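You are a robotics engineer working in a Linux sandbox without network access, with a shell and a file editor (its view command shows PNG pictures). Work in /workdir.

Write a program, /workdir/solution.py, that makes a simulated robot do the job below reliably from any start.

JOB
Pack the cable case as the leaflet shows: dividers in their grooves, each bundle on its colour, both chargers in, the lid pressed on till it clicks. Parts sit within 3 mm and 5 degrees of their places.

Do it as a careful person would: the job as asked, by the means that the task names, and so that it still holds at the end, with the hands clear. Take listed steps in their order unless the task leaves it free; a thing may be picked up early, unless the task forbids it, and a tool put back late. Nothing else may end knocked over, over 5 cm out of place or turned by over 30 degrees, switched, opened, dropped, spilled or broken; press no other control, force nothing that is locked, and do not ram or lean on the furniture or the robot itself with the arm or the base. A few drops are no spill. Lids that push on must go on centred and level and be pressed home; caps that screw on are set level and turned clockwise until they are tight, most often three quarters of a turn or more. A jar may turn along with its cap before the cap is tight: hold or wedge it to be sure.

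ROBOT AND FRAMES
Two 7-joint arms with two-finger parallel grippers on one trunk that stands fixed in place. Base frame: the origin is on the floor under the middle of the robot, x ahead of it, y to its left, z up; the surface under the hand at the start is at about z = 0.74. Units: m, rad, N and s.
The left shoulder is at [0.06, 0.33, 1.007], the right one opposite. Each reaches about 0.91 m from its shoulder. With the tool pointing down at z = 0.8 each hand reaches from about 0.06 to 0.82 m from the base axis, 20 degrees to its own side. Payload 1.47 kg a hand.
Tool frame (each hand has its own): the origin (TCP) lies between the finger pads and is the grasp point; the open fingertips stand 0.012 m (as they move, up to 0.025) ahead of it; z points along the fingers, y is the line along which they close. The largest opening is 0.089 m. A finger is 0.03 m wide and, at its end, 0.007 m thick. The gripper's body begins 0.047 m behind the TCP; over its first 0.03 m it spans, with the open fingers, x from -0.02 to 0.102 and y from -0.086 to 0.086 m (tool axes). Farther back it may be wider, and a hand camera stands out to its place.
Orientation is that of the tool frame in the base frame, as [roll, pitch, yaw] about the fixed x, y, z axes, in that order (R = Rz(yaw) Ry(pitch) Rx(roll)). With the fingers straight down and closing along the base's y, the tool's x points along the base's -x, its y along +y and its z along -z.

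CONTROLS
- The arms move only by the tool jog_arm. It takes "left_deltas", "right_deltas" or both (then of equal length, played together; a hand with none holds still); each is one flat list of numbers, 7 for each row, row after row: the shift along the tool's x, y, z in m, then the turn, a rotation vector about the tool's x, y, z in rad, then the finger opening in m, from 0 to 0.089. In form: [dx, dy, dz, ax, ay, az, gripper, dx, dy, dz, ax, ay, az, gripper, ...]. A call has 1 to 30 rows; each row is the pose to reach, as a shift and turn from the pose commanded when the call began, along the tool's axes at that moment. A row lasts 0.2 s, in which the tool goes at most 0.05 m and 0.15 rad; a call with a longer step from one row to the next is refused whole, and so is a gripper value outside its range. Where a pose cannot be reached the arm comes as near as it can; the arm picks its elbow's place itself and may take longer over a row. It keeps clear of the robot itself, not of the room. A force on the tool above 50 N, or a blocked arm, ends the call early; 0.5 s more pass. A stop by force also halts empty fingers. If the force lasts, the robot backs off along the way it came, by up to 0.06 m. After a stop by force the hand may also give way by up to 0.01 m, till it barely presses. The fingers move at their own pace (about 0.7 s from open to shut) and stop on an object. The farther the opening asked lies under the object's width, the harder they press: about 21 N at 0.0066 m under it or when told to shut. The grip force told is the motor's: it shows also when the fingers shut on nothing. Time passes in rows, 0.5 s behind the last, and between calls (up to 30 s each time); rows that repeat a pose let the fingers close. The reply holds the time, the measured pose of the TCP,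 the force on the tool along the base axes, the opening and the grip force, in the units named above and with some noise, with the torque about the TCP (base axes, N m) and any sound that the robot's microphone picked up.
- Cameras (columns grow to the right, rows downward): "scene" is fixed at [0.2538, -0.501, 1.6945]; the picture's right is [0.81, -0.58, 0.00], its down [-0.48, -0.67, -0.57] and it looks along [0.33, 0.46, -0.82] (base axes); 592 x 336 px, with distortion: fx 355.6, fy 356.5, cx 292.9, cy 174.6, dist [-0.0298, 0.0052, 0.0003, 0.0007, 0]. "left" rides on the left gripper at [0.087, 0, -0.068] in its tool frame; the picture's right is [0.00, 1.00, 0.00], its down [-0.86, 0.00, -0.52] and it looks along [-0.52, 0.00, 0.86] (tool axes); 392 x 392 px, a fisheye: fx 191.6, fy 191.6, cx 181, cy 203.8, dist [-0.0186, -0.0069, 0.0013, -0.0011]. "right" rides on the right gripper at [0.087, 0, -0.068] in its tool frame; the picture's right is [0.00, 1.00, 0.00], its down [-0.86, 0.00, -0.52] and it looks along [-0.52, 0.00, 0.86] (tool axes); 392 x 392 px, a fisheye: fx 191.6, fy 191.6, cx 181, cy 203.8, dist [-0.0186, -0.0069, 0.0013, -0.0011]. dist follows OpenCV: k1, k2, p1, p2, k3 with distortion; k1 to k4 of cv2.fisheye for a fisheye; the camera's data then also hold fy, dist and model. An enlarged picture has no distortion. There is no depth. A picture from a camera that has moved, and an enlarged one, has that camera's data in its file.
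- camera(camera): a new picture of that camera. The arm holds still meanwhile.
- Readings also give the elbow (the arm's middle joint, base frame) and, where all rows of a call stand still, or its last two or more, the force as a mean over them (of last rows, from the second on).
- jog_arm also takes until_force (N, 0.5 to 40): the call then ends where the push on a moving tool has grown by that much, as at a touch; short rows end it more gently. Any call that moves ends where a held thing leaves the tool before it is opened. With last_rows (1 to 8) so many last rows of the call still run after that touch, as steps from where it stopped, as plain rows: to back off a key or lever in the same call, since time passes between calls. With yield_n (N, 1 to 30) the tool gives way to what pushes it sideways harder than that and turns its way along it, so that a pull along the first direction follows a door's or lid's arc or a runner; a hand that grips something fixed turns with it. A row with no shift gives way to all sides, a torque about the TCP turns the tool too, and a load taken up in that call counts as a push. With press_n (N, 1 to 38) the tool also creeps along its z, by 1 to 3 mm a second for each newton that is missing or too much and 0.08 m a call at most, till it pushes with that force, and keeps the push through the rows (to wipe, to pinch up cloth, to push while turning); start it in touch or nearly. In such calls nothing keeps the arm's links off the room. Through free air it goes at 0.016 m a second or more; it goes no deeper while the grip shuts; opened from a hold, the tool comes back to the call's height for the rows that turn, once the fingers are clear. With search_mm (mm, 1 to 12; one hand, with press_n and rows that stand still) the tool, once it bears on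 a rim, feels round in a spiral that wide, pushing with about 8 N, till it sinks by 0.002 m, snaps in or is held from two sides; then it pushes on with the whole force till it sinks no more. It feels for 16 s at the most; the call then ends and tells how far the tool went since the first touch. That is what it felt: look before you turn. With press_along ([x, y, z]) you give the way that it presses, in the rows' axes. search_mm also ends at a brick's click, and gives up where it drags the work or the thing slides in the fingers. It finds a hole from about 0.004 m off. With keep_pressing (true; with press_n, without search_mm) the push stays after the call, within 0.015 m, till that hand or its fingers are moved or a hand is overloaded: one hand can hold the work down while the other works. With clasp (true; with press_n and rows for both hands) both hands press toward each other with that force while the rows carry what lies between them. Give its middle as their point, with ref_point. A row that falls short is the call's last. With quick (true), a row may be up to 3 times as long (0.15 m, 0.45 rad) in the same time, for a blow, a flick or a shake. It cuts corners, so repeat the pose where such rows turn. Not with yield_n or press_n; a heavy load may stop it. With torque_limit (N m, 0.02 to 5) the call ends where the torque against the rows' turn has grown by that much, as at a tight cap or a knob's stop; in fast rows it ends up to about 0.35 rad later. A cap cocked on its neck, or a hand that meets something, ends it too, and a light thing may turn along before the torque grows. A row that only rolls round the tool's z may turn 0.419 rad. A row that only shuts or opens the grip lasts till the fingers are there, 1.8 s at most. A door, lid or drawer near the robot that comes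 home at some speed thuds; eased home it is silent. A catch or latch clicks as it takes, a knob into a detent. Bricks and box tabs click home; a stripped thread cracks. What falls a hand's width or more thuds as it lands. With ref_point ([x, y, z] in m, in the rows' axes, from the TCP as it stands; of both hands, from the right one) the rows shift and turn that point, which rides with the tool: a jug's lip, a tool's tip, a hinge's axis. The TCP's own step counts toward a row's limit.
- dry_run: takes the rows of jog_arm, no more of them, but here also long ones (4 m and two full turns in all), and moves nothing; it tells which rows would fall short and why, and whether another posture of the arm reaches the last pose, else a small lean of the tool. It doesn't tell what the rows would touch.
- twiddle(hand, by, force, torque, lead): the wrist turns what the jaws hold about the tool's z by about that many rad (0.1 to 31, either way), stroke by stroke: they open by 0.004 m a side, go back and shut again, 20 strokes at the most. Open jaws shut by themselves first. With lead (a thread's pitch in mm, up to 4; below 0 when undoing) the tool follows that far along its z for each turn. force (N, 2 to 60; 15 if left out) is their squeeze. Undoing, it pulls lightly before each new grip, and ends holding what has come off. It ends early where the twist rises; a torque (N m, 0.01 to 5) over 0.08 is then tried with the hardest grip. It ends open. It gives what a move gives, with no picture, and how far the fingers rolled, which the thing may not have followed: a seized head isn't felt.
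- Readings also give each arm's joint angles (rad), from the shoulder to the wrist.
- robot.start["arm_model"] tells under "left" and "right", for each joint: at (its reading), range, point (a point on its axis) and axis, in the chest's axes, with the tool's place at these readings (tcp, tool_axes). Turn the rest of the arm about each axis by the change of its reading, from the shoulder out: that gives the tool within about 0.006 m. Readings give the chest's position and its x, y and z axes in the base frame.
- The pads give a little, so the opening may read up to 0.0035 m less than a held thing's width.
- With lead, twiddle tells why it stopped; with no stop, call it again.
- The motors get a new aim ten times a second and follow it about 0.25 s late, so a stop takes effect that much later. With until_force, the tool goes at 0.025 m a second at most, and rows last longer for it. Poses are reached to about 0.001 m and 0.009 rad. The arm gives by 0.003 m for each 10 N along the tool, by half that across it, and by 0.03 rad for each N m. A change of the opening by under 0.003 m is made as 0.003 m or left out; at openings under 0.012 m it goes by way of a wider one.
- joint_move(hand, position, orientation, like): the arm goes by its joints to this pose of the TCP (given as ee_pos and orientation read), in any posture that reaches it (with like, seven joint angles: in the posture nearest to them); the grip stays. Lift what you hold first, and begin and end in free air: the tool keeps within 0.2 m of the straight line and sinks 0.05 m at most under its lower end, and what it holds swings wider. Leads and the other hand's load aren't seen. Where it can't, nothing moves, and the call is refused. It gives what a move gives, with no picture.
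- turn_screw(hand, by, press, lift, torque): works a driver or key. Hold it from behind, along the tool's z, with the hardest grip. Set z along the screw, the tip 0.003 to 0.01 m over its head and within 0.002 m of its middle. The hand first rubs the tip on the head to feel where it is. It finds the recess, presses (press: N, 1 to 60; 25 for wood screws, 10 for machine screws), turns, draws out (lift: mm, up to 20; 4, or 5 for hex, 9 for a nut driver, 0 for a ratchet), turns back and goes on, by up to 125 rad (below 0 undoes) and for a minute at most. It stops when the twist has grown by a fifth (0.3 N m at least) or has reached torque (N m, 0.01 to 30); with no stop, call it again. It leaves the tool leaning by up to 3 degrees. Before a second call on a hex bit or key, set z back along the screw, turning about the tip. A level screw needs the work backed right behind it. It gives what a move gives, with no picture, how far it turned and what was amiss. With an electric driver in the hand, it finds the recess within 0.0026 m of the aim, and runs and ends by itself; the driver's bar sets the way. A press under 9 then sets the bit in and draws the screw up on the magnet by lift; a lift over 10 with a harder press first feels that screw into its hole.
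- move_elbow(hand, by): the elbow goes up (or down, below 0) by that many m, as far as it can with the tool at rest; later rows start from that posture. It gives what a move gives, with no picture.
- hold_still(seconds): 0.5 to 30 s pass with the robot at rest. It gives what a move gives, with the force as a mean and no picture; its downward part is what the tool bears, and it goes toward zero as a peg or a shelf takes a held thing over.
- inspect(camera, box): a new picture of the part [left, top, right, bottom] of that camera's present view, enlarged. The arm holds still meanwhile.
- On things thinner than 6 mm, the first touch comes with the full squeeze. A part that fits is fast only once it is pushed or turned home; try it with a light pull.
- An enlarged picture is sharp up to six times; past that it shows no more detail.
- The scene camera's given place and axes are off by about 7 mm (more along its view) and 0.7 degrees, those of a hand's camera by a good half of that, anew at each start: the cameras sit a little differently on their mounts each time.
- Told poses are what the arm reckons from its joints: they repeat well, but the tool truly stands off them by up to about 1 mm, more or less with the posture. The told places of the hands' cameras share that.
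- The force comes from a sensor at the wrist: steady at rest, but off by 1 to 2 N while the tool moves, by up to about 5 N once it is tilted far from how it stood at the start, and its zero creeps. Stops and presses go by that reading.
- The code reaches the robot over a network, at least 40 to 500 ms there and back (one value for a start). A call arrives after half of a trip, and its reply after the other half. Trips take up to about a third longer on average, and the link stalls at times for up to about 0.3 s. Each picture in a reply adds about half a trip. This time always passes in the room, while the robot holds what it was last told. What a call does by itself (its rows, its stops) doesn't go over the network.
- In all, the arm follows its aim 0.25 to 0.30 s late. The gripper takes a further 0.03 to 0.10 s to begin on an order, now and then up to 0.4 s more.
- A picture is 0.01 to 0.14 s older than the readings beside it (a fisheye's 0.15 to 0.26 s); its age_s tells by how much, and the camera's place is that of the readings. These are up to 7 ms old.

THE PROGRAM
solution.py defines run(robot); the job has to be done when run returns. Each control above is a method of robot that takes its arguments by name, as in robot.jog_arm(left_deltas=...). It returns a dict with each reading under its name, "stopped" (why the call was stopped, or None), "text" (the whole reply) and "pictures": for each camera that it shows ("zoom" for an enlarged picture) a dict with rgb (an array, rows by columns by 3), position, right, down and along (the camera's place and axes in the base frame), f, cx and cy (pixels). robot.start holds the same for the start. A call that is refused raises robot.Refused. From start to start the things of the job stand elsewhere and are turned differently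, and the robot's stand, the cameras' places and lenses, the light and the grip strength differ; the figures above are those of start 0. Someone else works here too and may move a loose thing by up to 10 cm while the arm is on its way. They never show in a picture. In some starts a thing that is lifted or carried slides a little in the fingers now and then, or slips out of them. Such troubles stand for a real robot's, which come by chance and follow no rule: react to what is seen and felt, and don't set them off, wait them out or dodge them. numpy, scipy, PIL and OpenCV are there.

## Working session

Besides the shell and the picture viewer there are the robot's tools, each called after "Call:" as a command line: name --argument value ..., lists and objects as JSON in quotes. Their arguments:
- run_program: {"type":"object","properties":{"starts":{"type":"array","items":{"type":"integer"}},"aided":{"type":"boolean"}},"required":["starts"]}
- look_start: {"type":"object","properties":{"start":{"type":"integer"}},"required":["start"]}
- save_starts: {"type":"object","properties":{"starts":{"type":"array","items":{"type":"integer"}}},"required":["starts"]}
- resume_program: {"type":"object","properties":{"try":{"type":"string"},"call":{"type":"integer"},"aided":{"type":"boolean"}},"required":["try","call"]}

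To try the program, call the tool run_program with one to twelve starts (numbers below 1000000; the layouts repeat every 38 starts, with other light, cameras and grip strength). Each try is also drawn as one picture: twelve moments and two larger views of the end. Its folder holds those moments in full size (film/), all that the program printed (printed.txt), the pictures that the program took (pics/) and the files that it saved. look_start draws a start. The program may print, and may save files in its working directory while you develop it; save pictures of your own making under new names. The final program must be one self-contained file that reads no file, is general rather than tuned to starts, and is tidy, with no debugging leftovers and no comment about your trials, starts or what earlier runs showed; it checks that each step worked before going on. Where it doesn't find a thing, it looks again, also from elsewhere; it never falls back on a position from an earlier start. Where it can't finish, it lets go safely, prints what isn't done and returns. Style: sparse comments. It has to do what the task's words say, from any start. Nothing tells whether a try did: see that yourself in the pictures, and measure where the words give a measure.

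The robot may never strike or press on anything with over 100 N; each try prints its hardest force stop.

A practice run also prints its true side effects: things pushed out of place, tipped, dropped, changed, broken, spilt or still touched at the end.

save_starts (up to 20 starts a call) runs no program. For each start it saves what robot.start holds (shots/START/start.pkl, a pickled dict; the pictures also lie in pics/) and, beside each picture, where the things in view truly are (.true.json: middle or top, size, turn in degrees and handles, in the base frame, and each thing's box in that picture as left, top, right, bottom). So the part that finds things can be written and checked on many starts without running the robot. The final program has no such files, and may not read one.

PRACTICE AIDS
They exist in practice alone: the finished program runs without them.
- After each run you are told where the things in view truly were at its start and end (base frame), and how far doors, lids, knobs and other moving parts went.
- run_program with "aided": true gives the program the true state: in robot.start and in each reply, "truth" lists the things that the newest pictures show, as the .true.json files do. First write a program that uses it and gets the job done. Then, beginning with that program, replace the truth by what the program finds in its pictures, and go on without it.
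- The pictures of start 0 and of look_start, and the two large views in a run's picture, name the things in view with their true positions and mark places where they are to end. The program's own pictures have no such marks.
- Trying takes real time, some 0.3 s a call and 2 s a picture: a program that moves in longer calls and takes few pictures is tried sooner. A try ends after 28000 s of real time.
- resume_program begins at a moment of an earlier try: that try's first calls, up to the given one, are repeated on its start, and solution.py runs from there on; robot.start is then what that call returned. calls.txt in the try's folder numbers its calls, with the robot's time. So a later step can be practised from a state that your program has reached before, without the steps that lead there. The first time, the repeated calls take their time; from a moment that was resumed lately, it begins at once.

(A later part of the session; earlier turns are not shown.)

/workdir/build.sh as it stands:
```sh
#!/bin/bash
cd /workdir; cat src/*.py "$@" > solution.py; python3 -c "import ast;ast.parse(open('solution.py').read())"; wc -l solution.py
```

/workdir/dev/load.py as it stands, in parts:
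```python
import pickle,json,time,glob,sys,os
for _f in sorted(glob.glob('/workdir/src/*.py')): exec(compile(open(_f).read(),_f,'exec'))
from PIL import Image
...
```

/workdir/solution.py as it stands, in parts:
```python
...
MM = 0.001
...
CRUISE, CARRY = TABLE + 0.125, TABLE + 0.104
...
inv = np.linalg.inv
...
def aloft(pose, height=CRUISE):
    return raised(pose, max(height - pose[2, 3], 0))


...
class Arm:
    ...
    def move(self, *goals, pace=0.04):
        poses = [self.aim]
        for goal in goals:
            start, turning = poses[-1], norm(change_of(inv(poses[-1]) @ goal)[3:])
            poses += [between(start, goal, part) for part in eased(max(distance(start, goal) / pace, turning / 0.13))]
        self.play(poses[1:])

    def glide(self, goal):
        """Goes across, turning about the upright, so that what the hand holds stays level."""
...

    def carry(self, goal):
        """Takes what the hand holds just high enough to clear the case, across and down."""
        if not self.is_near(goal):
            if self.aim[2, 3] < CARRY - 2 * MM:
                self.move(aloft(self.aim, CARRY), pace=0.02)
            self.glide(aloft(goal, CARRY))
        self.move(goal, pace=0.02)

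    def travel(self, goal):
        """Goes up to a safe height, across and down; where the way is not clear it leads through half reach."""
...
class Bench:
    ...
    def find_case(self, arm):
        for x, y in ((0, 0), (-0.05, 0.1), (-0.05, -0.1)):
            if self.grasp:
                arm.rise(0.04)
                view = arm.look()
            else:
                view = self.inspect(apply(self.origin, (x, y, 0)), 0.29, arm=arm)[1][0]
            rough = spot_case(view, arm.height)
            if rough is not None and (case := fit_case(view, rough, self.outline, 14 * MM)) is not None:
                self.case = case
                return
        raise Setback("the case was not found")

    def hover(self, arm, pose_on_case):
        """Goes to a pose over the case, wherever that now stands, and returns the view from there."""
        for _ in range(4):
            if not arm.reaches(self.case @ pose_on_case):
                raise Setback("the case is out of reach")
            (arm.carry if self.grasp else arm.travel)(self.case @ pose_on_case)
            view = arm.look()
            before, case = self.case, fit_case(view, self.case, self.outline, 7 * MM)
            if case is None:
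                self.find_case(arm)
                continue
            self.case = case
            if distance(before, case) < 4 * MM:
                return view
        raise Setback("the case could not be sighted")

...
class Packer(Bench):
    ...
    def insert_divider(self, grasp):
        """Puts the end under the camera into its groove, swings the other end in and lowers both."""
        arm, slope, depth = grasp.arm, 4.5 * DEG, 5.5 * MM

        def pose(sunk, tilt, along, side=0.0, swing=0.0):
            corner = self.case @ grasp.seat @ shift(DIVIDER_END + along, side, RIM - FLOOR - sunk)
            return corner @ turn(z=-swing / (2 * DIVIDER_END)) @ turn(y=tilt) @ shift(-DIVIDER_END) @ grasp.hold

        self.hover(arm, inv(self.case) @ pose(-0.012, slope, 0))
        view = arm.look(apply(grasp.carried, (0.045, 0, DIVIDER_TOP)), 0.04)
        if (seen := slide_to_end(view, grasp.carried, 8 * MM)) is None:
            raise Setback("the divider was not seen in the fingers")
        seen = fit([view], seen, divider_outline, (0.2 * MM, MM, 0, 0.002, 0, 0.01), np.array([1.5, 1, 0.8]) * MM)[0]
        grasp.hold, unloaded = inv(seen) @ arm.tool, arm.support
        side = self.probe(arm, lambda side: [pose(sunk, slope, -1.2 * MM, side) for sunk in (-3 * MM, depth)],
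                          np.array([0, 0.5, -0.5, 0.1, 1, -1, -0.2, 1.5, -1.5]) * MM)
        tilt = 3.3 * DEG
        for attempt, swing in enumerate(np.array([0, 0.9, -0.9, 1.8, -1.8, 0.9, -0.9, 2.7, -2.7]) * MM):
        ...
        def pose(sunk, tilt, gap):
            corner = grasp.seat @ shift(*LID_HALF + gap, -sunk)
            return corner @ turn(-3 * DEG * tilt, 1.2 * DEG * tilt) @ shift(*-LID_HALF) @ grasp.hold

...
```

View /tmp/s154c.png

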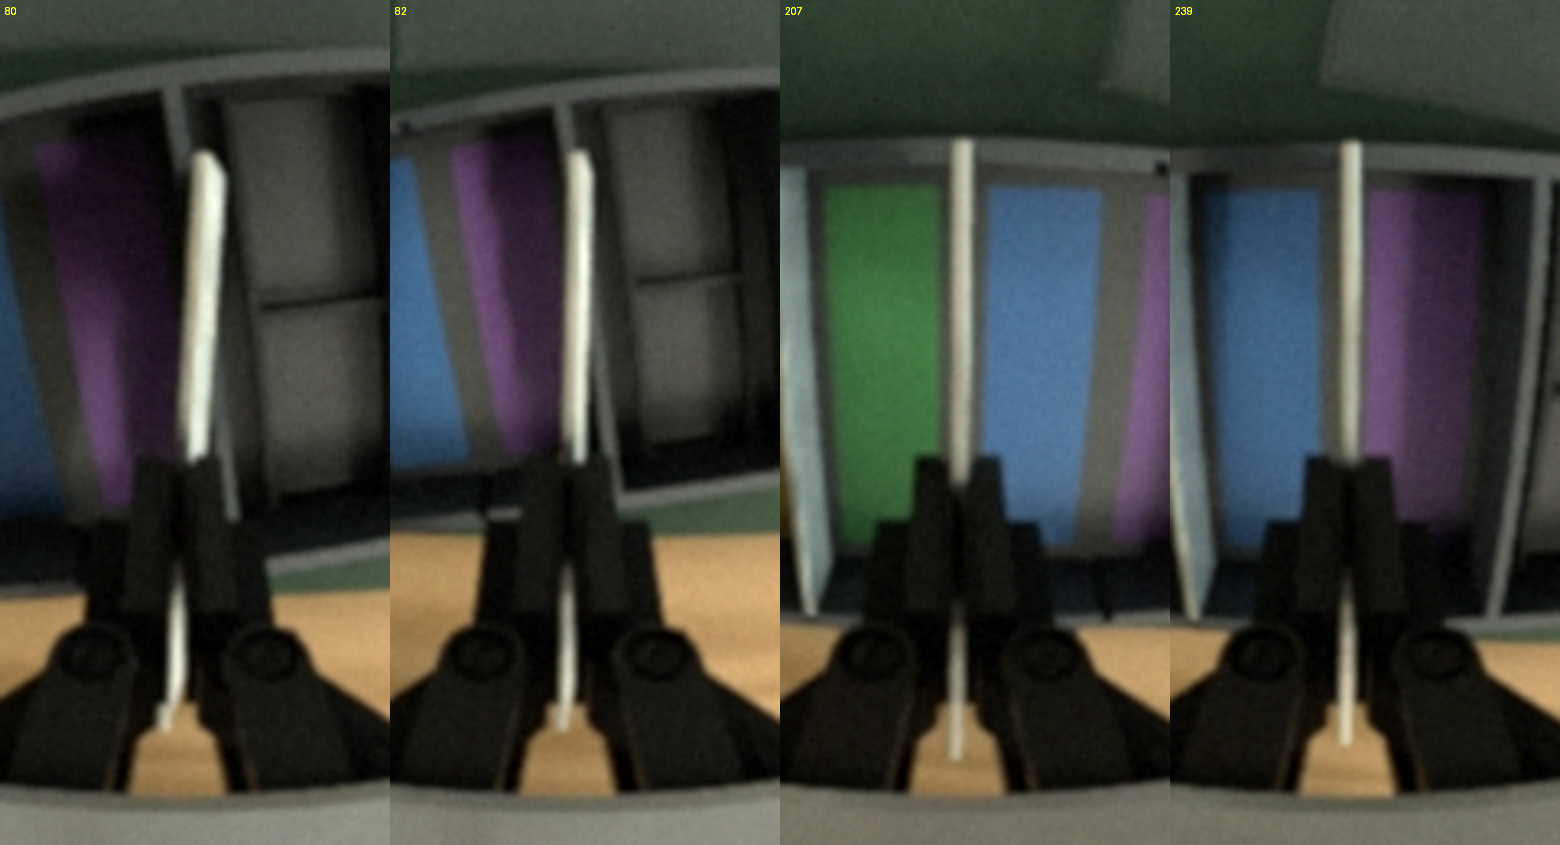

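```bash
cd /workdir; stat -c '%y %n' /tmp/sol_065.py runs/065_start146/solution.py runs/065_start157/film.png runs/065_start154/film.png runs/064_start138/film.png runs/063_start145/film.png
python3 - <<'E'
import glob
def sub(old,new):
    hit=[f for f in glob.glob('/workdir/src/*') if f.endswith('.py') and old in open(f).read()]
    assert len(hit)==1,(old,hit)
    s=open(hit[0]).read(); assert s.count(old)==1; open(hit[0],'w').write(s.replace(old,new))
sub('''    def carry(self, goal):
''','''    def carry(self, goal, height=CARRY):
''')
sub('''            if self.aim[2, 3] < CARRY - 2 * MM:
                self.move(aloft(self.aim, CARRY), pace=0.02)
            self.glide(aloft(goal, CARRY))
''','''            if self.aim[2, 3] < height - 2 * MM:
                self.move(aloft(self.aim, height), pace=0.02)
            self.glide(aloft(goal, height))
''')
sub('''    def hover(self, arm, pose_on_case):
''','''    def hover(self, arm, pose_on_case, height=CARRY):
''')
sub('''            (arm.carry if self.grasp else arm.travel)(self.case @ pose_on_case)
''','''            if self.grasp:
                arm.carry(self.case @ pose_on_case, height)
            else:
                arm.travel(self.case @ pose_on_case)
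''')
sub('''        self.hover(arm, inv(self.case) @ pose(-0.012, slope, 0))
''','''        # High enough to clear the rim even if the divider slides down to the fingertips.
        self.hover(arm, inv(self.case) @ pose(-0.012, slope, 0), CARRY + 0.01)
''')
E
./build.sh; diff /tmp/sol_065.py solution.py; python3 -c "import solution; print('ok')"; grep -n "def reaches" -A14 solution.py; cp solution.py /tmp/sol_066.py
```

```text
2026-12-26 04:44:05.063479002 +0000 /tmp/sol_065.py
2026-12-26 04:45:43.267674678 +0000 runs/065_start146/solution.py
1970-01-01 00:00:00.000000000 +0000 runs/065_start157/film.png
1970-01-01 00:00:00.000000000 +0000 runs/065_start154/film.png
1970-01-01 00:00:00.000000000 +0000 runs/064_start138/film.png
1970-01-01 00:00:00.000000000 +0000 runs/063_start145/film.png
2044 solution.py
1050c1050
<     def carry(self, goal):
---
>     def carry(self, goal, height=CARRY):
1053,1055c1053,1055
<             if self.aim[2, 3] < CARRY - 2 * MM:
<                 self.move(aloft(self.aim, CARRY), pace=0.02)
<             self.glide(aloft(goal, CARRY))
---
>             if self.aim[2, 3] < height - 2 * MM:
>                 self.move(aloft(self.aim, height), pace=0.02)
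>             self.glide(aloft(goal, height))
1289c1289
<     def hover(self, arm, pose_on_case):
---
>     def hover(self, arm, pose_on_case, height=CARRY):
1294c1294,1297
<             (arm.carry if self.grasp else arm.travel)(self.case @ pose_on_case)
---
>             if self.grasp:
>                 arm.carry(self.case @ pose_on_case, height)
>             else:
>                 arm.travel(self.case @ pose_on_case)
1642c1645,1646
<         self.hover(arm, inv(self.case) @ pose(-0.012, slope, 0))
---
>         # High enough to clear the rim even if the divider slides down to the fingertips.
>         self.hover(arm, inv(self.case) @ pose(-0.012, slope, 0), CARRY + 0.01)
ok
962:    def reaches(self, *poses, spare=0.0):
963-        """Whether the arm can come down to each of the poses from its travelling height."""
964-        for pose in poses:
965-            pose = shift(spare * np.cos(self.bearing(pose)), spare * np.sin(self.bearing(pose))) @ pose
966-            low = self.posture(pose)
967-            high = None if low is None else self.posture(aloft(pose))
968-            if high is None or max(np.abs(high - low)[[0, 1, 3, 5]].max(), abs((high - low)[[4, 6]].sum())) > 1.0:
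969-                return False
970-        return True
971-
972-    def jog(self, poses, **options):
973-        rows = [np.r_[change_of(inv(self.aim) @ pose), self.gap] for pose in poses]
974-        self.take_in(self.robot.jog_arm(**{self.side + "_deltas": np.ravel(rows).tolist()}, **options))
975-
976-    def follow(self, poses, **options):
```

Call:
run_program --starts '[154,158,159,160,161,162,163,164,165,166,167]' --aided false

```text
start 154: the program ran to its end; ended at 1435 s after 831 calls; force stops 0; side effects: none; picture: runs/066_start154/film.png
truly, at the start (base frame, m): case divider middle [0.51, -0.29, 0.766], turned -90.0 degrees; case divider middle [0.546, -0.29, 0.766], turned -90.0 degrees; case divider middle [0.582, -0.29, 0.766], turned -90.0 degrees; case divider middle [0.618, -0.29, 0.766], turned -90.0 degrees; cable bundle middle [0.716, 0.271, 0.761], turned 3.0 degrees; cable bundle middle [0.753, 0.368, 0.758], turned -107.0 degrees; cable bundle middle [0.487, 0.371, 0.758], turned -85.0 degrees; cable bundle middle [0.561, 0.225, 0.761], turned -5.0 degrees; cable bundle middle [0.736, 0.181, 0.761], turned 0.0 degrees; travel charger middle [0.693, -0.217, 0.759], turned 40.0 degrees; travel charger middle [0.766, -0.321, 0.759], turned 167.0 degrees; case lid middle [0.718, -0.01, 0.762], turned -90.0 degrees; cable case middle [0.544, -0.01, 0.766], turned -90.0 degrees; green work board middle [0.628, -0.01, 0.75], turned -90.0 degrees; orange t-shirt middle [0.537, -0.535, 0.767], its own corners (two of the hem, then the upper outer ends) [[0.528, -0.574, 0.746], [0.546, -0.588, 0.745], [0.628, -0.542, 0.746], [0.458, -0.631, 0.745]], the middle of its top edge [0.488, -0.531, 0.745], 25% lying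 open
truly, at the end (base frame, m): case divider middle [0.551, 0.098, 0.767], turned 179.0 degrees; case divider middle [0.551, 0.052, 0.767], turned 179.0 degrees; case divider middle [0.549, -0.04, 0.767], turned 179.0 degrees; case divider middle [0.55, 0.006, 0.767], turned 179.0 degrees; cable bundle middle [0.551, 0.122, 0.765], turned -3.0 degrees; cable bundle middle [0.551, 0.075, 0.765], turned 0.0 degrees; cable bundle middle [0.55, 0.03, 0.765], turned 2.0 degrees; cable bundle middle [0.549, -0.016, 0.765], turned 0.0 degrees; cable bundle middle [0.549, -0.061, 0.765], turned -1.0 degrees; travel charger middle [0.517, -0.12, 0.763], turned -91.0 degrees; travel charger middle [0.58, -0.121, 0.763], turned 89.0 degrees; case lid middle [0.549, -0.005, 0.791], turned -91.0 degrees; orange t-shirt middle [0.537, -0.535, 0.767], its own corners (two of the hem, then the upper outer ends) [[0.528, -0.574, 0.746], [0.546, -0.588, 0.745], [0.628, -0.542, 0.746], [0.458, -0.631, 0.745]], the middle of its top edge [0.488, -0.531, 0.745], 25% lying open; laundry basket middle [0.55, -0.542, 0.76], turned -90.0 degrees; cable case middle [0.549, -0.005, 0.766], turned -91.0 degrees
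set_divider: the right arm stopped in row 14 (right hand): the held thing left the tool; the commanded pose is now the measured one
set_divider: the right arm stopped in row 14 (right hand): the held thing left the tool; the commanded pose is now the measured one
set_divider: the right arm stopped (right hand): the held thing left the tool; the commanded pose is now the measured one

start 158: the program ran to its end; ended at 951 s after 651 calls; force stops 0; side effects: none; picture: runs/066_start158/film.png
truly, at the start (base frame, m): case divider middle [0.56, -0.24, 0.766], turned -90.0 degrees; case divider middle [0.596, -0.24, 0.766], turned -90.0 degrees; case divider middle [0.632, -0.24, 0.766], turned -90.0 degrees; case divider middle [0.668, -0.24, 0.766], turned -90.0 degrees; cable bundle middle [0.766, 0.321, 0.761], turned 3.0 degrees; cable bundle middle [0.784, 0.395, 0.761], turned -149.0 degrees; cable bundle middle [0.678, 0.428, 0.757], turned -83.0 degrees; cable bundle middle [0.634, 0.269, 0.761], turned -88.0 degrees; cable bundle middle [0.766, 0.252, 0.761], turned 0.0 degrees; travel charger middle [0.736, -0.171, 0.759], turned 84.0 degrees; travel charger middle [0.809, -0.276, 0.759], turned 0.0 degrees; case lid middle [0.768, 0.04, 0.762], turned -90.0 degrees; cable case middle [0.595, 0.04, 0.766], turned -90.0 degrees; green work board middle [0.678, 0.04, 0.75], turned -90.0 degrees; orange t-shirt middle [0.587, -0.485, 0.767], its own corners (two of the hem, then the upper outer ends) [[0.578, -0.524, 0.746], [0.596, -0.538, 0.745], [0.678, -0.492, 0.746], [0.508, -0.581, 0.745]], the middle of its top edge [0.538, -0.481, 0.745], 25% lying open; laundry basket middle [0.6, -0.492, 0.76], turned -90.0 degrees
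truly, at the end (base frame, m): case divider middle [0.598, 0.142, 0.767], turned 180.0 degrees; case divider middle [0.598, 0.004, 0.767], turned 180.0 degrees; case divider middle [0.598, 0.05, 0.767], turned 180.0 degrees; case divider middle [0.598, 0.096, 0.767], turned 180.0 degrees; cable bundle middle [0.598, 0.165, 0.765], turned -1.0 degrees; cable bundle middle [0.598, 0.118, 0.765], turned 0.0 degrees; cable bundle middle [0.598, 0.073, 0.765], turned 1.0 degrees; cable bundle middle [0.598, 0.028, 0.765], turned 0.0 degrees; cable bundle middle [0.597, -0.019, 0.765], turned -2.0 degrees; travel charger middle [0.566, -0.077, 0.763], turned -90.0 degrees; travel charger middle [0.628, -0.078, 0.763], turned 90.0 degrees; case lid middle [0.598, 0.039, 0.791], turned -90.0 degrees; orange t-shirt middle [0.587, -0.485, 0.767], its own corners (two of the hem, then the upper outer ends) [[0.578, -0.524, 0.746], [0.596, -0.538, 0.745], [0.678, -0.492, 0.746], [0.508, -0.581, 0.745]], the middle of its top edge [0.538, -0.481, 0.745], 25% lying open; laundry basket middle [0.6, -0.492, 0.76], turned -90.0 degrees

start 159: the program ran to its end; ended at 1277 s after 787 calls; force stops 0; side effects: none; picture: runs/066_start159/film.png
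truly, at the start (base frame, m): case divider middle [0.51, -0.24, 0.766], turned -90.0 degrees; case divider middle [0.546, -0.24, 0.766], turned -90.0 degrees; case divider middle [0.582, -0.24, 0.766], turned -90.0 degrees; case divider middle [0.618, -0.24, 0.766], turned -90.0 degrees; cable bundle middle [0.716, 0.321, 0.761], turned 3.0 degrees; cable bundle middle [0.533, 0.373, 0.761], turned -19.0 degrees; cable bundle middle [0.569, 0.233, 0.761], turned 9.0 degrees; cable bundle middle [0.574, 0.306, 0.761], turned 178.0 degrees; cable bundle middle [0.716, 0.252, 0.761], turned 0.0 degrees; travel charger middle [0.681, -0.194, 0.759], turned -49.0 degrees; travel charger middle [0.724, -0.269, 0.759], turned -75.0 degrees; case lid middle [0.708, 0.02, 0.762], turned 92.0 degrees; cable case middle [0.545, 0.04, 0.766], turned -90.0 degrees; green work board middle [0.628, 0.04, 0.75], turned -90.0 degrees; orange t-shirt middle [0.537, -0.485, 0.767], its own corners (two of the hem, then the upper outer ends) [[0.528, -0.524, 0.746], [0.546, -0.538, 0.745], [0.628, -0.492, 0.746], [0.458, -0.581, 0.745]], the middle of its top edge [0.488, -0.481, 0.745], 25% lying open; laundry basket middle [0.55, -0.492, 0.76], turned -90.0 degrees
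truly, at the end (base frame, m): case divider middle [0.548, 0.143, 0.767], turned 180.0 degrees; case divider middle [0.547, 0.05, 0.767], turned 180.0 degrees; case divider middle [0.547, 0.097, 0.767], turned 180.0 degrees; case divider middle [0.547, 0.005, 0.767], turned 0.0 degrees; cable bundle middle [0.548, 0.166, 0.765], turned -2.0 degrees; cable bundle middle [0.547, 0.12, 0.765], turned 1.0 degrees; cable bundle middle [0.546, 0.075, 0.765], turned 2.0 degrees; cable bundle middle [0.547, 0.028, 0.765], turned 0.0 degrees; cable bundle middle [0.546, -0.017, 0.765], turned -1.0 degrees; travel charger middle [0.515, -0.076, 0.763], turned -90.0 degrees; travel charger middle [0.578, -0.077, 0.763], turned 90.0 degrees; case lid middle [0.708, 0.02, 0.762], turned 92.0 degrees; orange t-shirt middle [0.537, -0.485, 0.767], its own corners (two of the hem, then the upper outer ends) [[0.528, -0.524, 0.746], [0.546, -0.538, 0.745], [0.628, -0.492, 0.746], [0.458, -0.581, 0.745]], the middle of its top edge [0.488, -0.481, 0.745], 25% lying open; laundry basket middle [0.55, -0.492, 0.76], turned -90.0 degrees; cable case middle [0.547, 0.04, 0.766], turned -90.0 degrees
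set_divider: the right arm stopped in row 7 (right hand): the held thing left the tool; the commanded pose is now the measured one
set_divider: the right arm stopped in row 7 (right hand): the held thing left the tool; the commanded pose is now the measured one
fit_lid: it is no longer where it was
fit_lid: it lies out of reach
fit_lid: it is no longer where it was
fit_lid: it lies out of reach
fit_lid: it is no longer where it was
fit_lid: it lies out of reach
fit_lid: it is no longer where it was
fit_lid: it lies out of reach
fit_lid: it is no longer where it was
fit_lid: it lies out of reach
fit_lid: it is no longer where it was
fit_lid: it lies out of reach
fit_lid: it is no longer where it was
fit_lid: it lies out of reach
fit_lid: it is no longer where it was
Not done: the lid (given up after 15 tries).

start 160: the program ran to its end; ended at 1066 s after 619 calls; force stops 0; side effects: none; picture: runs/066_start160/film.png
truly, at the start (base frame, m): case divider middle [0.56, -0.24, 0.766], turned -90.0 degrees; case divider middle [0.596, -0.24, 0.766], turned -90.0 degrees; case divider middle [0.632, -0.24, 0.766], turned -90.0 degrees; case divider middle [0.668, -0.24, 0.766], turned -90.0 degrees; cable bundle middle [0.766, 0.321, 0.761], turned 3.0 degrees; cable bundle middle [0.729, 0.396, 0.761], turned -28.0 degrees; cable bundle middle [0.595, 0.429, 0.757], turned -149.0 degrees; cable bundle middle [0.59, 0.282, 0.761], turned -175.0 degrees; cable bundle middle [0.766, 0.252, 0.761], turned 0.0 degrees; travel charger middle [0.75, -0.296, 0.759], turned 175.0 degrees; travel charger middle [0.504, -0.179, 0.758], turned -121.0 degrees; case lid middle [0.768, 0.04, 0.762], turned -90.0 degrees; cable case middle [0.595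, 0.04, 0.766], turned -90.0 degrees; orange t-shirt middle [0.587, -0.485, 0.767], its own corners (two of the hem, then the upper outer ends) [[0.578, -0.524, 0.746], [0.596, -0.538, 0.745], [0.678, -0.492, 0.746], [0.508, -0.581, 0.745]], the middle of its top edge [0.538, -0.481, 0.745], 25% lying open; green work board middle [0.678, 0.04, 0.75], turned -90.0 degrees; laundry basket middle [0.6, -0.492, 0.76], turned -90.0 degrees
truly, at the end (base frame, m): case divider middle [0.599, 0.1, 0.767], turned 180.0 degrees; case divider middle [0.599, 0.146, 0.767], turned 180.0 degrees; case divider middle [0.599, 0.053, 0.767], turned 180.0 degrees; case divider middle [0.599, 0.007, 0.767], turned 180.0 degrees; cable bundle middle [0.599, 0.169, 0.765], turned -1.0 degrees; cable bundle middle [0.599, 0.122, 0.765], turned 0.0 degrees; cable bundle middle [0.598, 0.076, 0.765], turned 1.0 degrees; cable bundle middle [0.599, 0.031, 0.765], turned 0.0 degrees; cable bundle middle [0.598, -0.015, 0.765], turned -2.0 degrees; travel charger middle [0.63, -0.074, 0.763], turned 90.0 degrees; travel charger middle [0.567, -0.073, 0.763], turned -90.0 degrees; case lid middle [0.599, 0.042, 0.791], turned -90.0 degrees; orange t-shirt middle [0.587, -0.485, 0.767], its own corners (two of the hem, then the upper outer ends) [[0.578, -0.524, 0.746], [0.596, -0.538, 0.745], [0.678, -0.492, 0.746], [0.508, -0.581, 0.745]], the middle of its top edge [0.538, -0.481, 0.745], 25% lying open; laundry basket middle [0.6, -0.492, 0.76], turned -90.0 degrees

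start 161: the program ran to its end; ended at 787 s after 556 calls; force stops 0; side effects: none; picture: runs/066_start161/film.png
truly, at the start (base frame, m): case divider middle [0.51, -0.29, 0.766], turned -90.0 degrees; case divider middle [0.546, -0.29, 0.766], turned -90.0 degrees; case divider middle [0.582, -0.29, 0.766], turned -90.0 degrees; case divider middle [0.618, -0.29, 0.766], turned -90.0 degrees; cable bundle middle [0.716, 0.271, 0.761], turned 3.0 degrees; cable bundle middle [0.705, 0.34, 0.761], turned -2.0 degrees; cable bundle middle [0.521, 0.351, 0.761], turned 132.0 degrees; cable bundle middle [0.513, 0.252, 0.761], turned -2.0 degrees; cable bundle middle [0.645, 0.19, 0.761], turned -6.0 degrees; travel charger middle [0.685, -0.206, 0.759], turned -77.0 degrees; travel charger middle [0.691, -0.283, 0.759], turned -132.0 degrees; case lid middle [0.718, -0.01, 0.762], turned -90.0 degrees; cable case middle [0.544, -0.01, 0.766], turned -90.0 degrees; green work board middle [0.628, -0.01, 0.75], turned -90.0 degrees
truly, at the end (base frame, m): case divider middle [0.552, 0.049, 0.767], turned 180.0 degrees; case divider middle [0.552, -0.043, 0.767], turned 180.0 degrees; case divider middle [0.552, 0.095, 0.767], turned 180.0 degrees; case divider middle [0.552, 0.003, 0.767], turned 180.0 degrees; cable bundle middle [0.552, 0.119, 0.765], turned -1.0 degrees; cable bundle middle [0.551, 0.072, 0.765], turned 1.0 degrees; cable bundle middle [0.552, 0.026, 0.765], turned 3.0 degrees; cable bundle middle [0.551, -0.02, 0.765], turned 0.0 degrees; cable bundle middle [0.552, -0.066, 0.765], turned -1.0 degrees; travel charger middle [0.522, -0.124, 0.763], turned -90.0 degrees; travel charger middle [0.584, -0.124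, 0.763], turned 90.0 degrees; case lid middle [0.552, -0.008, 0.791], turned -90.0 degrees; orange t-shirt middle [0.537, -0.535, 0.767], its own corners (two of the hem, then the upper outer ends) [[0.528, -0.574, 0.746], [0.546, -0.588, 0.745], [0.628, -0.542, 0.746], [0.458, -0.631, 0.745]], the middle of its top edge [0.488, -0.531, 0.745], 25% lying open; laundry basket middle [0.55, -0.542, 0.76], turned -90.0 degrees; cable case middle [0.552, -0.008, 0.766], turned -90.0 degrees

start 162: the program ran to its end; ended at 1199 s after 720 calls; force stops 0; side effects: none; picture: runs/066_start162/film.png
truly, at the start (base frame, m): case divider middle [0.56, -0.24, 0.766], turned -90.0 degrees; case divider middle [0.596, -0.24, 0.766], turned -90.0 degrees; case divider middle [0.632, -0.24, 0.766], turned -90.0 degrees; case divider middle [0.668, -0.24, 0.766], turned -90.0 degrees; cable bundle middle [0.766, 0.321, 0.761], turned 3.0 degrees; cable bundle middle [0.755, 0.39, 0.761], turned -2.0 degrees; cable bundle middle [0.558, 0.409, 0.758], turned -58.0 degrees; cable bundle middle [0.61, 0.254, 0.761], turned 153.0 degrees; cable bundle middle [0.766, 0.252, 0.761], turned 0.0 degrees; travel charger middle [0.71, -0.191, 0.759], turned 7.0 degrees; travel charger middle [0.81, -0.218, 0.759], turned -175.0 degrees; case lid middle [0.768, 0.04, 0.762], turned -90.0 degrees; cable case middle [0.595, 0.04, 0.766], turned -90.0 degrees; green work board middle [0.678, 0.04, 0.75], turned -90.0 degrees
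truly, at the end (base frame, m): case divider middle [0.6, 0.139, 0.767], turned -180.0 degrees; case divider middle [0.601, 0.093, 0.767], turned -180.0 degrees; case divider middle [0.601, 0.047, 0.767], turned -180.0 degrees; case divider middle [0.601, 0.001, 0.767], turned -180.0 degrees; cable bundle middle [0.6, 0.163, 0.765], turned -1.0 degrees; cable bundle middle [0.6, 0.116, 0.765], turned 1.0 degrees; cable bundle middle [0.6, 0.071, 0.765], turned 2.0 degrees; cable bundle middle [0.6, 0.025, 0.765], turned 1.0 degrees; cable bundle middle [0.6, -0.021, 0.765], turned -2.0 degrees; travel charger middle [0.57, -0.08, 0.763], turned -90.0 degrees; travel charger middle [0.632, -0.08, 0.763], turned 90.0 degrees; case lid middle [0.6, 0.036, 0.791], turned -90.0 degrees; orange t-shirt middle [0.587, -0.485, 0.767], its own corners (two of the hem, then the upper outer ends) [[0.578, -0.524, 0.746], [0.596, -0.538, 0.745], [0.678, -0.492, 0.746], [0.508, -0.581, 0.745]], the middle of its top edge [0.538, -0.481, 0.745], 25% lying open; laundry basket middle [0.6, -0.492, 0.76], turned -90.0 degrees
fit_lid: it is no longer where it was

start 163: the program ran to its end; ended at 950 s after 666 calls; force stops 0; side effects: none; picture: runs/066_start163/film.png
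truly, at the start (base frame, m): case divider middle [0.561, -0.34, 0.766], turned -90.0 degrees; case divider middle [0.597, -0.34, 0.766], turned -90.0 degrees; case divider middle [0.633, -0.34, 0.766], turned -90.0 degrees; case divider middle [0.669, -0.34, 0.766], turned -90.0 degrees; cable bundle middle [0.765, 0.221, 0.761], turned 3.0 degrees; cable bundle middle [0.719, 0.333, 0.757], turned -108.0 degrees; cable bundle middle [0.593, 0.291, 0.76], turned -48.0 degrees; cable bundle middle [0.61, 0.175, 0.761], turned -5.0 degrees; cable bundle middle [0.765, 0.152, 0.761], turned 0.0 degrees; travel charger middle [0.741, -0.279, 0.759], turned -133.0 degrees; travel charger middle [0.786, -0.386, 0.759], turned -163.0 degrees; case lid middle [0.768, -0.06, 0.762], turned -90.0 degrees; cable case middle [0.595, -0.06, 0.766], turned -90.0 degrees; green work board middle [0.678, -0.06, 0.75], turned -90.0 degrees; orange t-shirt middle [0.587, -0.585, 0.767], its own corners (two of the hem, then the upper outer ends) [[0.578, -0.624, 0.746], [0.596, -0.638, 0.745], [0.678, -0.592, 0.746], [0.508, -0.681, 0.745]], the middle of its top edge [0.539, -0.581, 0.745], 25% lying open; laundry basket middle [0.6, -0.592, 0.76], turned -90.0 degrees
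truly, at the end (base frame, m): case divider middle [0.601, -0.006, 0.767], turned -180.0 degrees; case divider middle [0.601, 0.041, 0.767], turned -180.0 degrees; case divider middle [0.601, -0.052, 0.767], turned -180.0 degrees; case divider middle [0.602, -0.098, 0.767], turned -180.0 degrees; cable bundle middle [0.601, 0.064, 0.765], turned -1.0 degrees; cable bundle middle [0.602, 0.017, 0.765], turned 2.0 degrees; cable bundle middle [0.601, -0.027, 0.765], turned 2.0 degrees; cable bundle middle [0.602, -0.074, 0.765], turned 1.0 degrees; cable bundle middle [0.602, -0.12, 0.765], turned -1.0 degrees; travel charger middle [0.572, -0.179, 0.763], turned -90.0 degrees; travel charger middle [0.634, -0.179, 0.763], turned 90.0 degrees; case lid middle [0.601, -0.063, 0.791], turned -90.0 degrees; orange t-shirt middle [0.587, -0.585, 0.767], its own corners (two of the hem, then the upper outer ends) [[0.578, -0.624, 0.746], [0.596, -0.638, 0.745], [0.678, -0.592, 0.746], [0.508, -0.681, 0.745]], the middle of its top edge [0.539, -0.581, 0.745], 25% lying open; cable case middle [0.601, -0.063, 0.766], turned -90.0 degrees; laundry basket middle [0.6, -0.592, 0.76], turned -90.0 degrees
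fit_lid: the right arm stopped in row 6 (right hand): the held thing left the tool; the commanded pose is now the measured one

start 164: the program ran to its end; ended at 891 s after 560 calls; force stops 0; side effects: none; picture: runs/066_start164/film.png
truly, at the start (base frame, m): case divider middle [0.51, -0.19, 0.766], turned -90.0 degrees; case divider middle [0.546, -0.19, 0.766], turned -90.0 degrees; case divider middle [0.582, -0.19, 0.766], turned -90.0 degrees; case divider middle [0.618, -0.19, 0.766], turned -90.0 degrees; cable bundle middle [0.716, 0.371, 0.761], turned 3.0 degrees; cable bundle middle [0.729, 0.454, 0.761], turned -8.0 degrees; cable bundle middle [0.537, 0.463, 0.757], turned -109.0 degrees; cable bundle middle [0.585, 0.337, 0.761], turned -4.0 degrees; cable bundle middle [0.716, 0.302, 0.761], turned 0.0 degrees; travel charger middle [0.744, -0.169, 0.759], turned -132.0 degrees; travel charger middle [0.715, -0.235, 0.759], turned -85.0 degrees; case lid middle [0.718, 0.09, 0.762], turned -90.0 degrees; cable case middle [0.545, 0.09, 0.766], turned -90.0 degrees; orange t-shirt middle [0.537, -0.435, 0.767], its own corners (two of the hem, then the upper outer ends) [[0.528, -0.474, 0.746], [0.546, -0.488, 0.745], [0.628, -0.442, 0.746], [0.458, -0.531, 0.745]], the middle of its top edge [0.488, -0.431, 0.745], 25% lying open; laundry basket middle [0.55, -0.442, 0.76], turned -90.0 degrees; green work board middle [0.628, 0.09, 0.75], turned -90.0 degrees
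truly, at the end (base frame, m): case divider middle [0.552, 0.193, 0.767], turned 179.0 degrees; case divider middle [0.549, 0.054, 0.767], turned 179.0 degrees; case divider middle [0.55, 0.1, 0.767], turned 179.0 degrees; case divider middle [0.55, 0.147, 0.767], turned 179.0 degrees; cable bundle middle [0.551, 0.215, 0.765], turned -2.0 degrees; cable bundle middle [0.551, 0.169, 0.765], turned 1.0 degrees; cable bundle middle [0.55, 0.124, 0.765], turned 1.0 degrees; cable bundle middle [0.55, 0.078, 0.765], turned -1.0 degrees; cable bundle middle [0.549, 0.032, 0.765], turned -3.0 degrees; travel charger middle [0.517, -0.026, 0.763], turned -91.0 degrees; travel charger middle [0.58, -0.028, 0.763], turned 89.0 degrees; case lid middle [0.55, 0.089, 0.791], turned -91.0 degrees; orange t-shirt middle [0.537, -0.435, 0.767], its own corners (two of the hem, then the upper outer ends) [[0.528, -0.474, 0.746], [0.546, -0.488, 0.745], [0.628, -0.442, 0.746], [0.458, -0.531, 0.745]], the middle of its top edge [0.488, -0.431, 0.745], 25% lying open; laundry basket middle [0.55, -0.442, 0.76], turned -90.0 degrees; cable case middle [0.55, 0.089, 0.766], turned -91.0 degrees

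start 165: the program ran to its end; ended at 1022 s after 720 calls; force stops 0; side effects: none; picture: runs/066_start165/film.png
truly, at the start (base frame, m): case divider middle [0.511, -0.29, 0.766], turned -90.0 degrees; case divider middle [0.547, -0.29, 0.766], turned -90.0 degrees; case divider middle [0.583, -0.29, 0.766], turned -90.0 degrees; case divider middle [0.619, -0.29, 0.766], turned -90.0 degrees; cable bundle middle [0.715, 0.271, 0.761], turned 3.0 degrees; cable bundle middle [0.67, 0.335, 0.761], turned 19.0 degrees; cable bundle middle [0.524, 0.344, 0.761], turned -22.0 degrees; cable bundle middle [0.56, 0.225, 0.761], turned -5.0 degrees; cable bundle middle [0.699, 0.203, 0.761], turned 168.0 degrees; travel charger middle [0.713, -0.23, 0.759], turned 51.0 degrees; travel charger middle [0.455, -0.291, 0.759], turned 110.0 degrees; case lid middle [0.718, -0.01, 0.762], turned -90.0 degrees; cable case middle [0.544, -0.01, 0.766], turned -90.0 degrees; orange t-shirt middle [0.537, -0.535, 0.767], its own corners (two of the hem, then the upper outer ends) [[0.528, -0.574, 0.746], [0.546, -0.588, 0.745], [0.628, -0.542, 0.746], [0.458, -0.631, 0.745]], the middle of its top edge [0.489, -0.531, 0.745], 25% lying open; green work board middle [0.628, -0.01, 0.75], turned -90.0 degrees; laundry basket middle [0.55, -0.542, 0.76], turned -90.0 degrees
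truly, at the end (base frame, m): case divider middle [0.551, 0.004, 0.767], turned -180.0 degrees; case divider middle [0.551, 0.096, 0.767], turned -180.0 degrees; case divider middle [0.551, 0.05, 0.767], turned -180.0 degrees; case divider middle [0.551, -0.042, 0.767], turned -180.0 degrees; cable bundle middle [0.551, 0.12, 0.765], turned -1.0 degrees; cable bundle middle [0.551, 0.073, 0.765], turned 1.0 degrees; cable bundle middle [0.551, 0.027, 0.765], turned 2.0 degrees; cable bundle middle [0.551, -0.019, 0.765], turned 1.0 degrees; cable bundle middle [0.55, -0.064, 0.765], turned -1.0 degrees; travel charger middle [0.521, -0.123, 0.763], turned -90.0 degrees; travel charger middle [0.583, -0.123, 0.763], turned 90.0 degrees; case lid middle [0.551, -0.007, 0.791], turned -90.0 degrees; orange t-shirt middle [0.537, -0.535, 0.767], its own corners (two of the hem, then the upper outer ends) [[0.528, -0.574, 0.746], [0.546, -0.588, 0.745], [0.628, -0.542, 0.746], [0.458, -0.631, 0.745]], the middle of its top edge [0.489, -0.531, 0.745], 25% lying open; laundry basket middle [0.55, -0.542, 0.76], turned -90.0 degrees; cable case middle [0.551, -0.007, 0.766], turned -90.0 degrees
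set_divider: the right arm stopped in row 12 (right hand): the held thing left the tool; the commanded pose is now the measured one
set_divider: the left arm stopped in row 4 (left hand): the held thing left the tool; the commanded pose is now the measured one

start 166: the program ran to its end; ended at 853 s after 578 calls; force stops 0; side effects: none; picture: runs/066_start166/film.png
truly, at the start (base frame, m): case divider middle [0.51, -0.19, 0.766], turned -90.0 degrees; case divider middle [0.546, -0.19, 0.766], turned -90.0 degrees; case divider middle [0.582, -0.19, 0.766], turned -90.0 degrees; case divider middle [0.618, -0.19, 0.766], turned -90.0 degrees; cable bundle middle [0.716, 0.371, 0.761], turned 3.0 degrees; cable bundle middle [0.668, 0.44, 0.761], turned 7.0 degrees; cable bundle middle [0.538, 0.414, 0.761], turned -14.0 degrees; cable bundle middle [0.555, 0.293, 0.761], turned -169.0 degrees; cable bundle middle [0.716, 0.302, 0.761], turned 0.0 degrees; travel charger middle [0.756, -0.114, 0.759], turned 53.0 degrees; travel charger middle [0.775, -0.232, 0.759], turned -175.0 degrees; case lid middle [0.718, 0.09, 0.762], turned -90.0 degrees; cable case middle [0.545, 0.09, 0.766], turned -90.0 degrees; orange t-shirt middle [0.537, -0.435, 0.767], its own corners (two of the hem, then the upper outer ends) [[0.528, -0.474, 0.746], [0.546, -0.488, 0.745], [0.628, -0.442, 0.746], [0.458, -0.531, 0.745]], the middle of its top edge [0.488, -0.431, 0.745], 25% lying open; green work board middle [0.628, 0.09, 0.75], turned -90.0 degrees; laundry basket middle [0.55, -0.442, 0.76], turned -90.0 degrees
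truly, at the end (base frame, m): case divider middle [0.549, 0.147, 0.767], turned 180.0 degrees; case divider middle [0.549, 0.101, 0.767], turned 180.0 degrees; case divider middle [0.549, 0.055, 0.767], turned 180.0 degrees; case divider middle [0.55, 0.193, 0.767], turned 180.0 degrees; cable bundle middle [0.549, 0.216, 0.765], turned -2.0 degrees; cable bundle middle [0.548, 0.17, 0.765], turned 1.0 degrees; cable bundle middle [0.548, 0.124, 0.765], turned 2.0 degrees; cable bundle middle [0.549, 0.078, 0.765], turned 0.0 degrees; cable bundle middle [0.549, 0.033, 0.765], turned -1.0 degrees; travel charger middle [0.516, -0.027, 0.763], turned -90.0 degrees; travel charger middle [0.581, -0.027, 0.763], turned 90.0 degrees; case lid middle [0.549, 0.09, 0.791], turned -90.0 degrees; orange t-shirt middle [0.537, -0.435, 0.767], its own corners (two of the hem, then the upper outer ends) [[0.528, -0.474, 0.746], [0.546, -0.488, 0.745], [0.628, -0.442, 0.746], [0.458, -0.531, 0.745]], the middle of its top edge [0.488, -0.431, 0.745], 25% lying open; laundry basket middle [0.55, -0.442, 0.76], turned -90.0 degrees; cable case middle [0.549, 0.09, 0.766], turned -90.0 degrees

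start 167: the program ran to its end; ended at 1098 s after 733 calls; force stops 0; side effects: none; picture: runs/066_start167/film.png
truly, at the start (base frame, m): case divider middle [0.511, -0.34, 0.766], turned -90.0 degrees; case divider middle [0.547, -0.34, 0.766], turned -90.0 degrees; case divider middle [0.583, -0.34, 0.766], turned -90.0 degrees; case divider middle [0.619, -0.34, 0.766], turned -90.0 degrees; cable bundle middle [0.564, 0.317, 0.76], turned -172.0 degrees; cable bundle middle [0.701, 0.324, 0.758], turned -140.0 degrees; cable bundle middle [0.555, 0.26, 0.761], turned 6.0 degrees; cable bundle middle [0.56, 0.175, 0.761], turned -5.0 degrees; cable bundle middle [0.721, 0.183, 0.761], turned 125.0 degrees; travel charger middle [0.716, -0.277, 0.759], turned 176.0 degrees; travel charger middle [0.701, -0.387, 0.759], turned 33.0 degrees; case lid middle [0.718, -0.06, 0.762], turned -90.0 degrees; cable case middle [0.545, -0.06, 0.766], turned -90.0 degrees; green work board middle [0.628, -0.06, 0.75], turned -90.0 degrees; orange t-shirt middle [0.537, -0.585, 0.767], its own corners (two of the hem, then the upper outer ends) [[0.528, -0.624, 0.746], [0.546, -0.638, 0.745], [0.628, -0.592, 0.746], [0.458, -0.681, 0.745]], the middle of its top edge [0.489, -0.581, 0.745], 25% lying open; laundry basket middle [0.55, -0.592, 0.76], turned -90.0 degrees
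truly, at the end (base frame, m): case divider middle [0.547, 0.044, 0.767], turned -178.0 degrees; case divider middle [0.548, -0.002, 0.767], turned -178.0 degrees; case divider middle [0.55, -0.048, 0.767], turned -178.0 degrees; case divider middle [0.552, -0.094, 0.767], turned -178.0 degrees; cable bundle middle [0.547, 0.068, 0.765], turned 1.0 degrees; cable bundle middle [0.548, 0.02, 0.765], turned 3.0 degrees; cable bundle middle [0.548, -0.026, 0.765], turned 4.0 degrees; cable bundle middle [0.552, -0.071, 0.765], turned 2.0 degrees; cable bundle middle [0.552, -0.116, 0.765], turned 1.0 degrees; travel charger middle [0.523, -0.177, 0.763], turned -88.0 degrees; travel charger middle [0.586, -0.175, 0.763], turned 92.0 degrees; case lid middle [0.55, -0.06, 0.791], turned -88.0 degrees; orange t-shirt middle [0.537, -0.585, 0.767], its own corners (two of the hem, then the upper outer ends) [[0.528, -0.624, 0.746], [0.546, -0.638, 0.745], [0.628, -0.592, 0.746], [0.458, -0.681, 0.745]], the middle of its top edge [0.489, -0.581, 0.745], 25% lying open; cable case middle [0.55, -0.06, 0.766], turned -88.0 degrees; laundry basket middle [0.55, -0.592, 0.76], turned -90.0 degrees
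set_divider: the right arm stopped in row 13 (right hand): the held thing left the tool; the commanded pose is now the measured one
```

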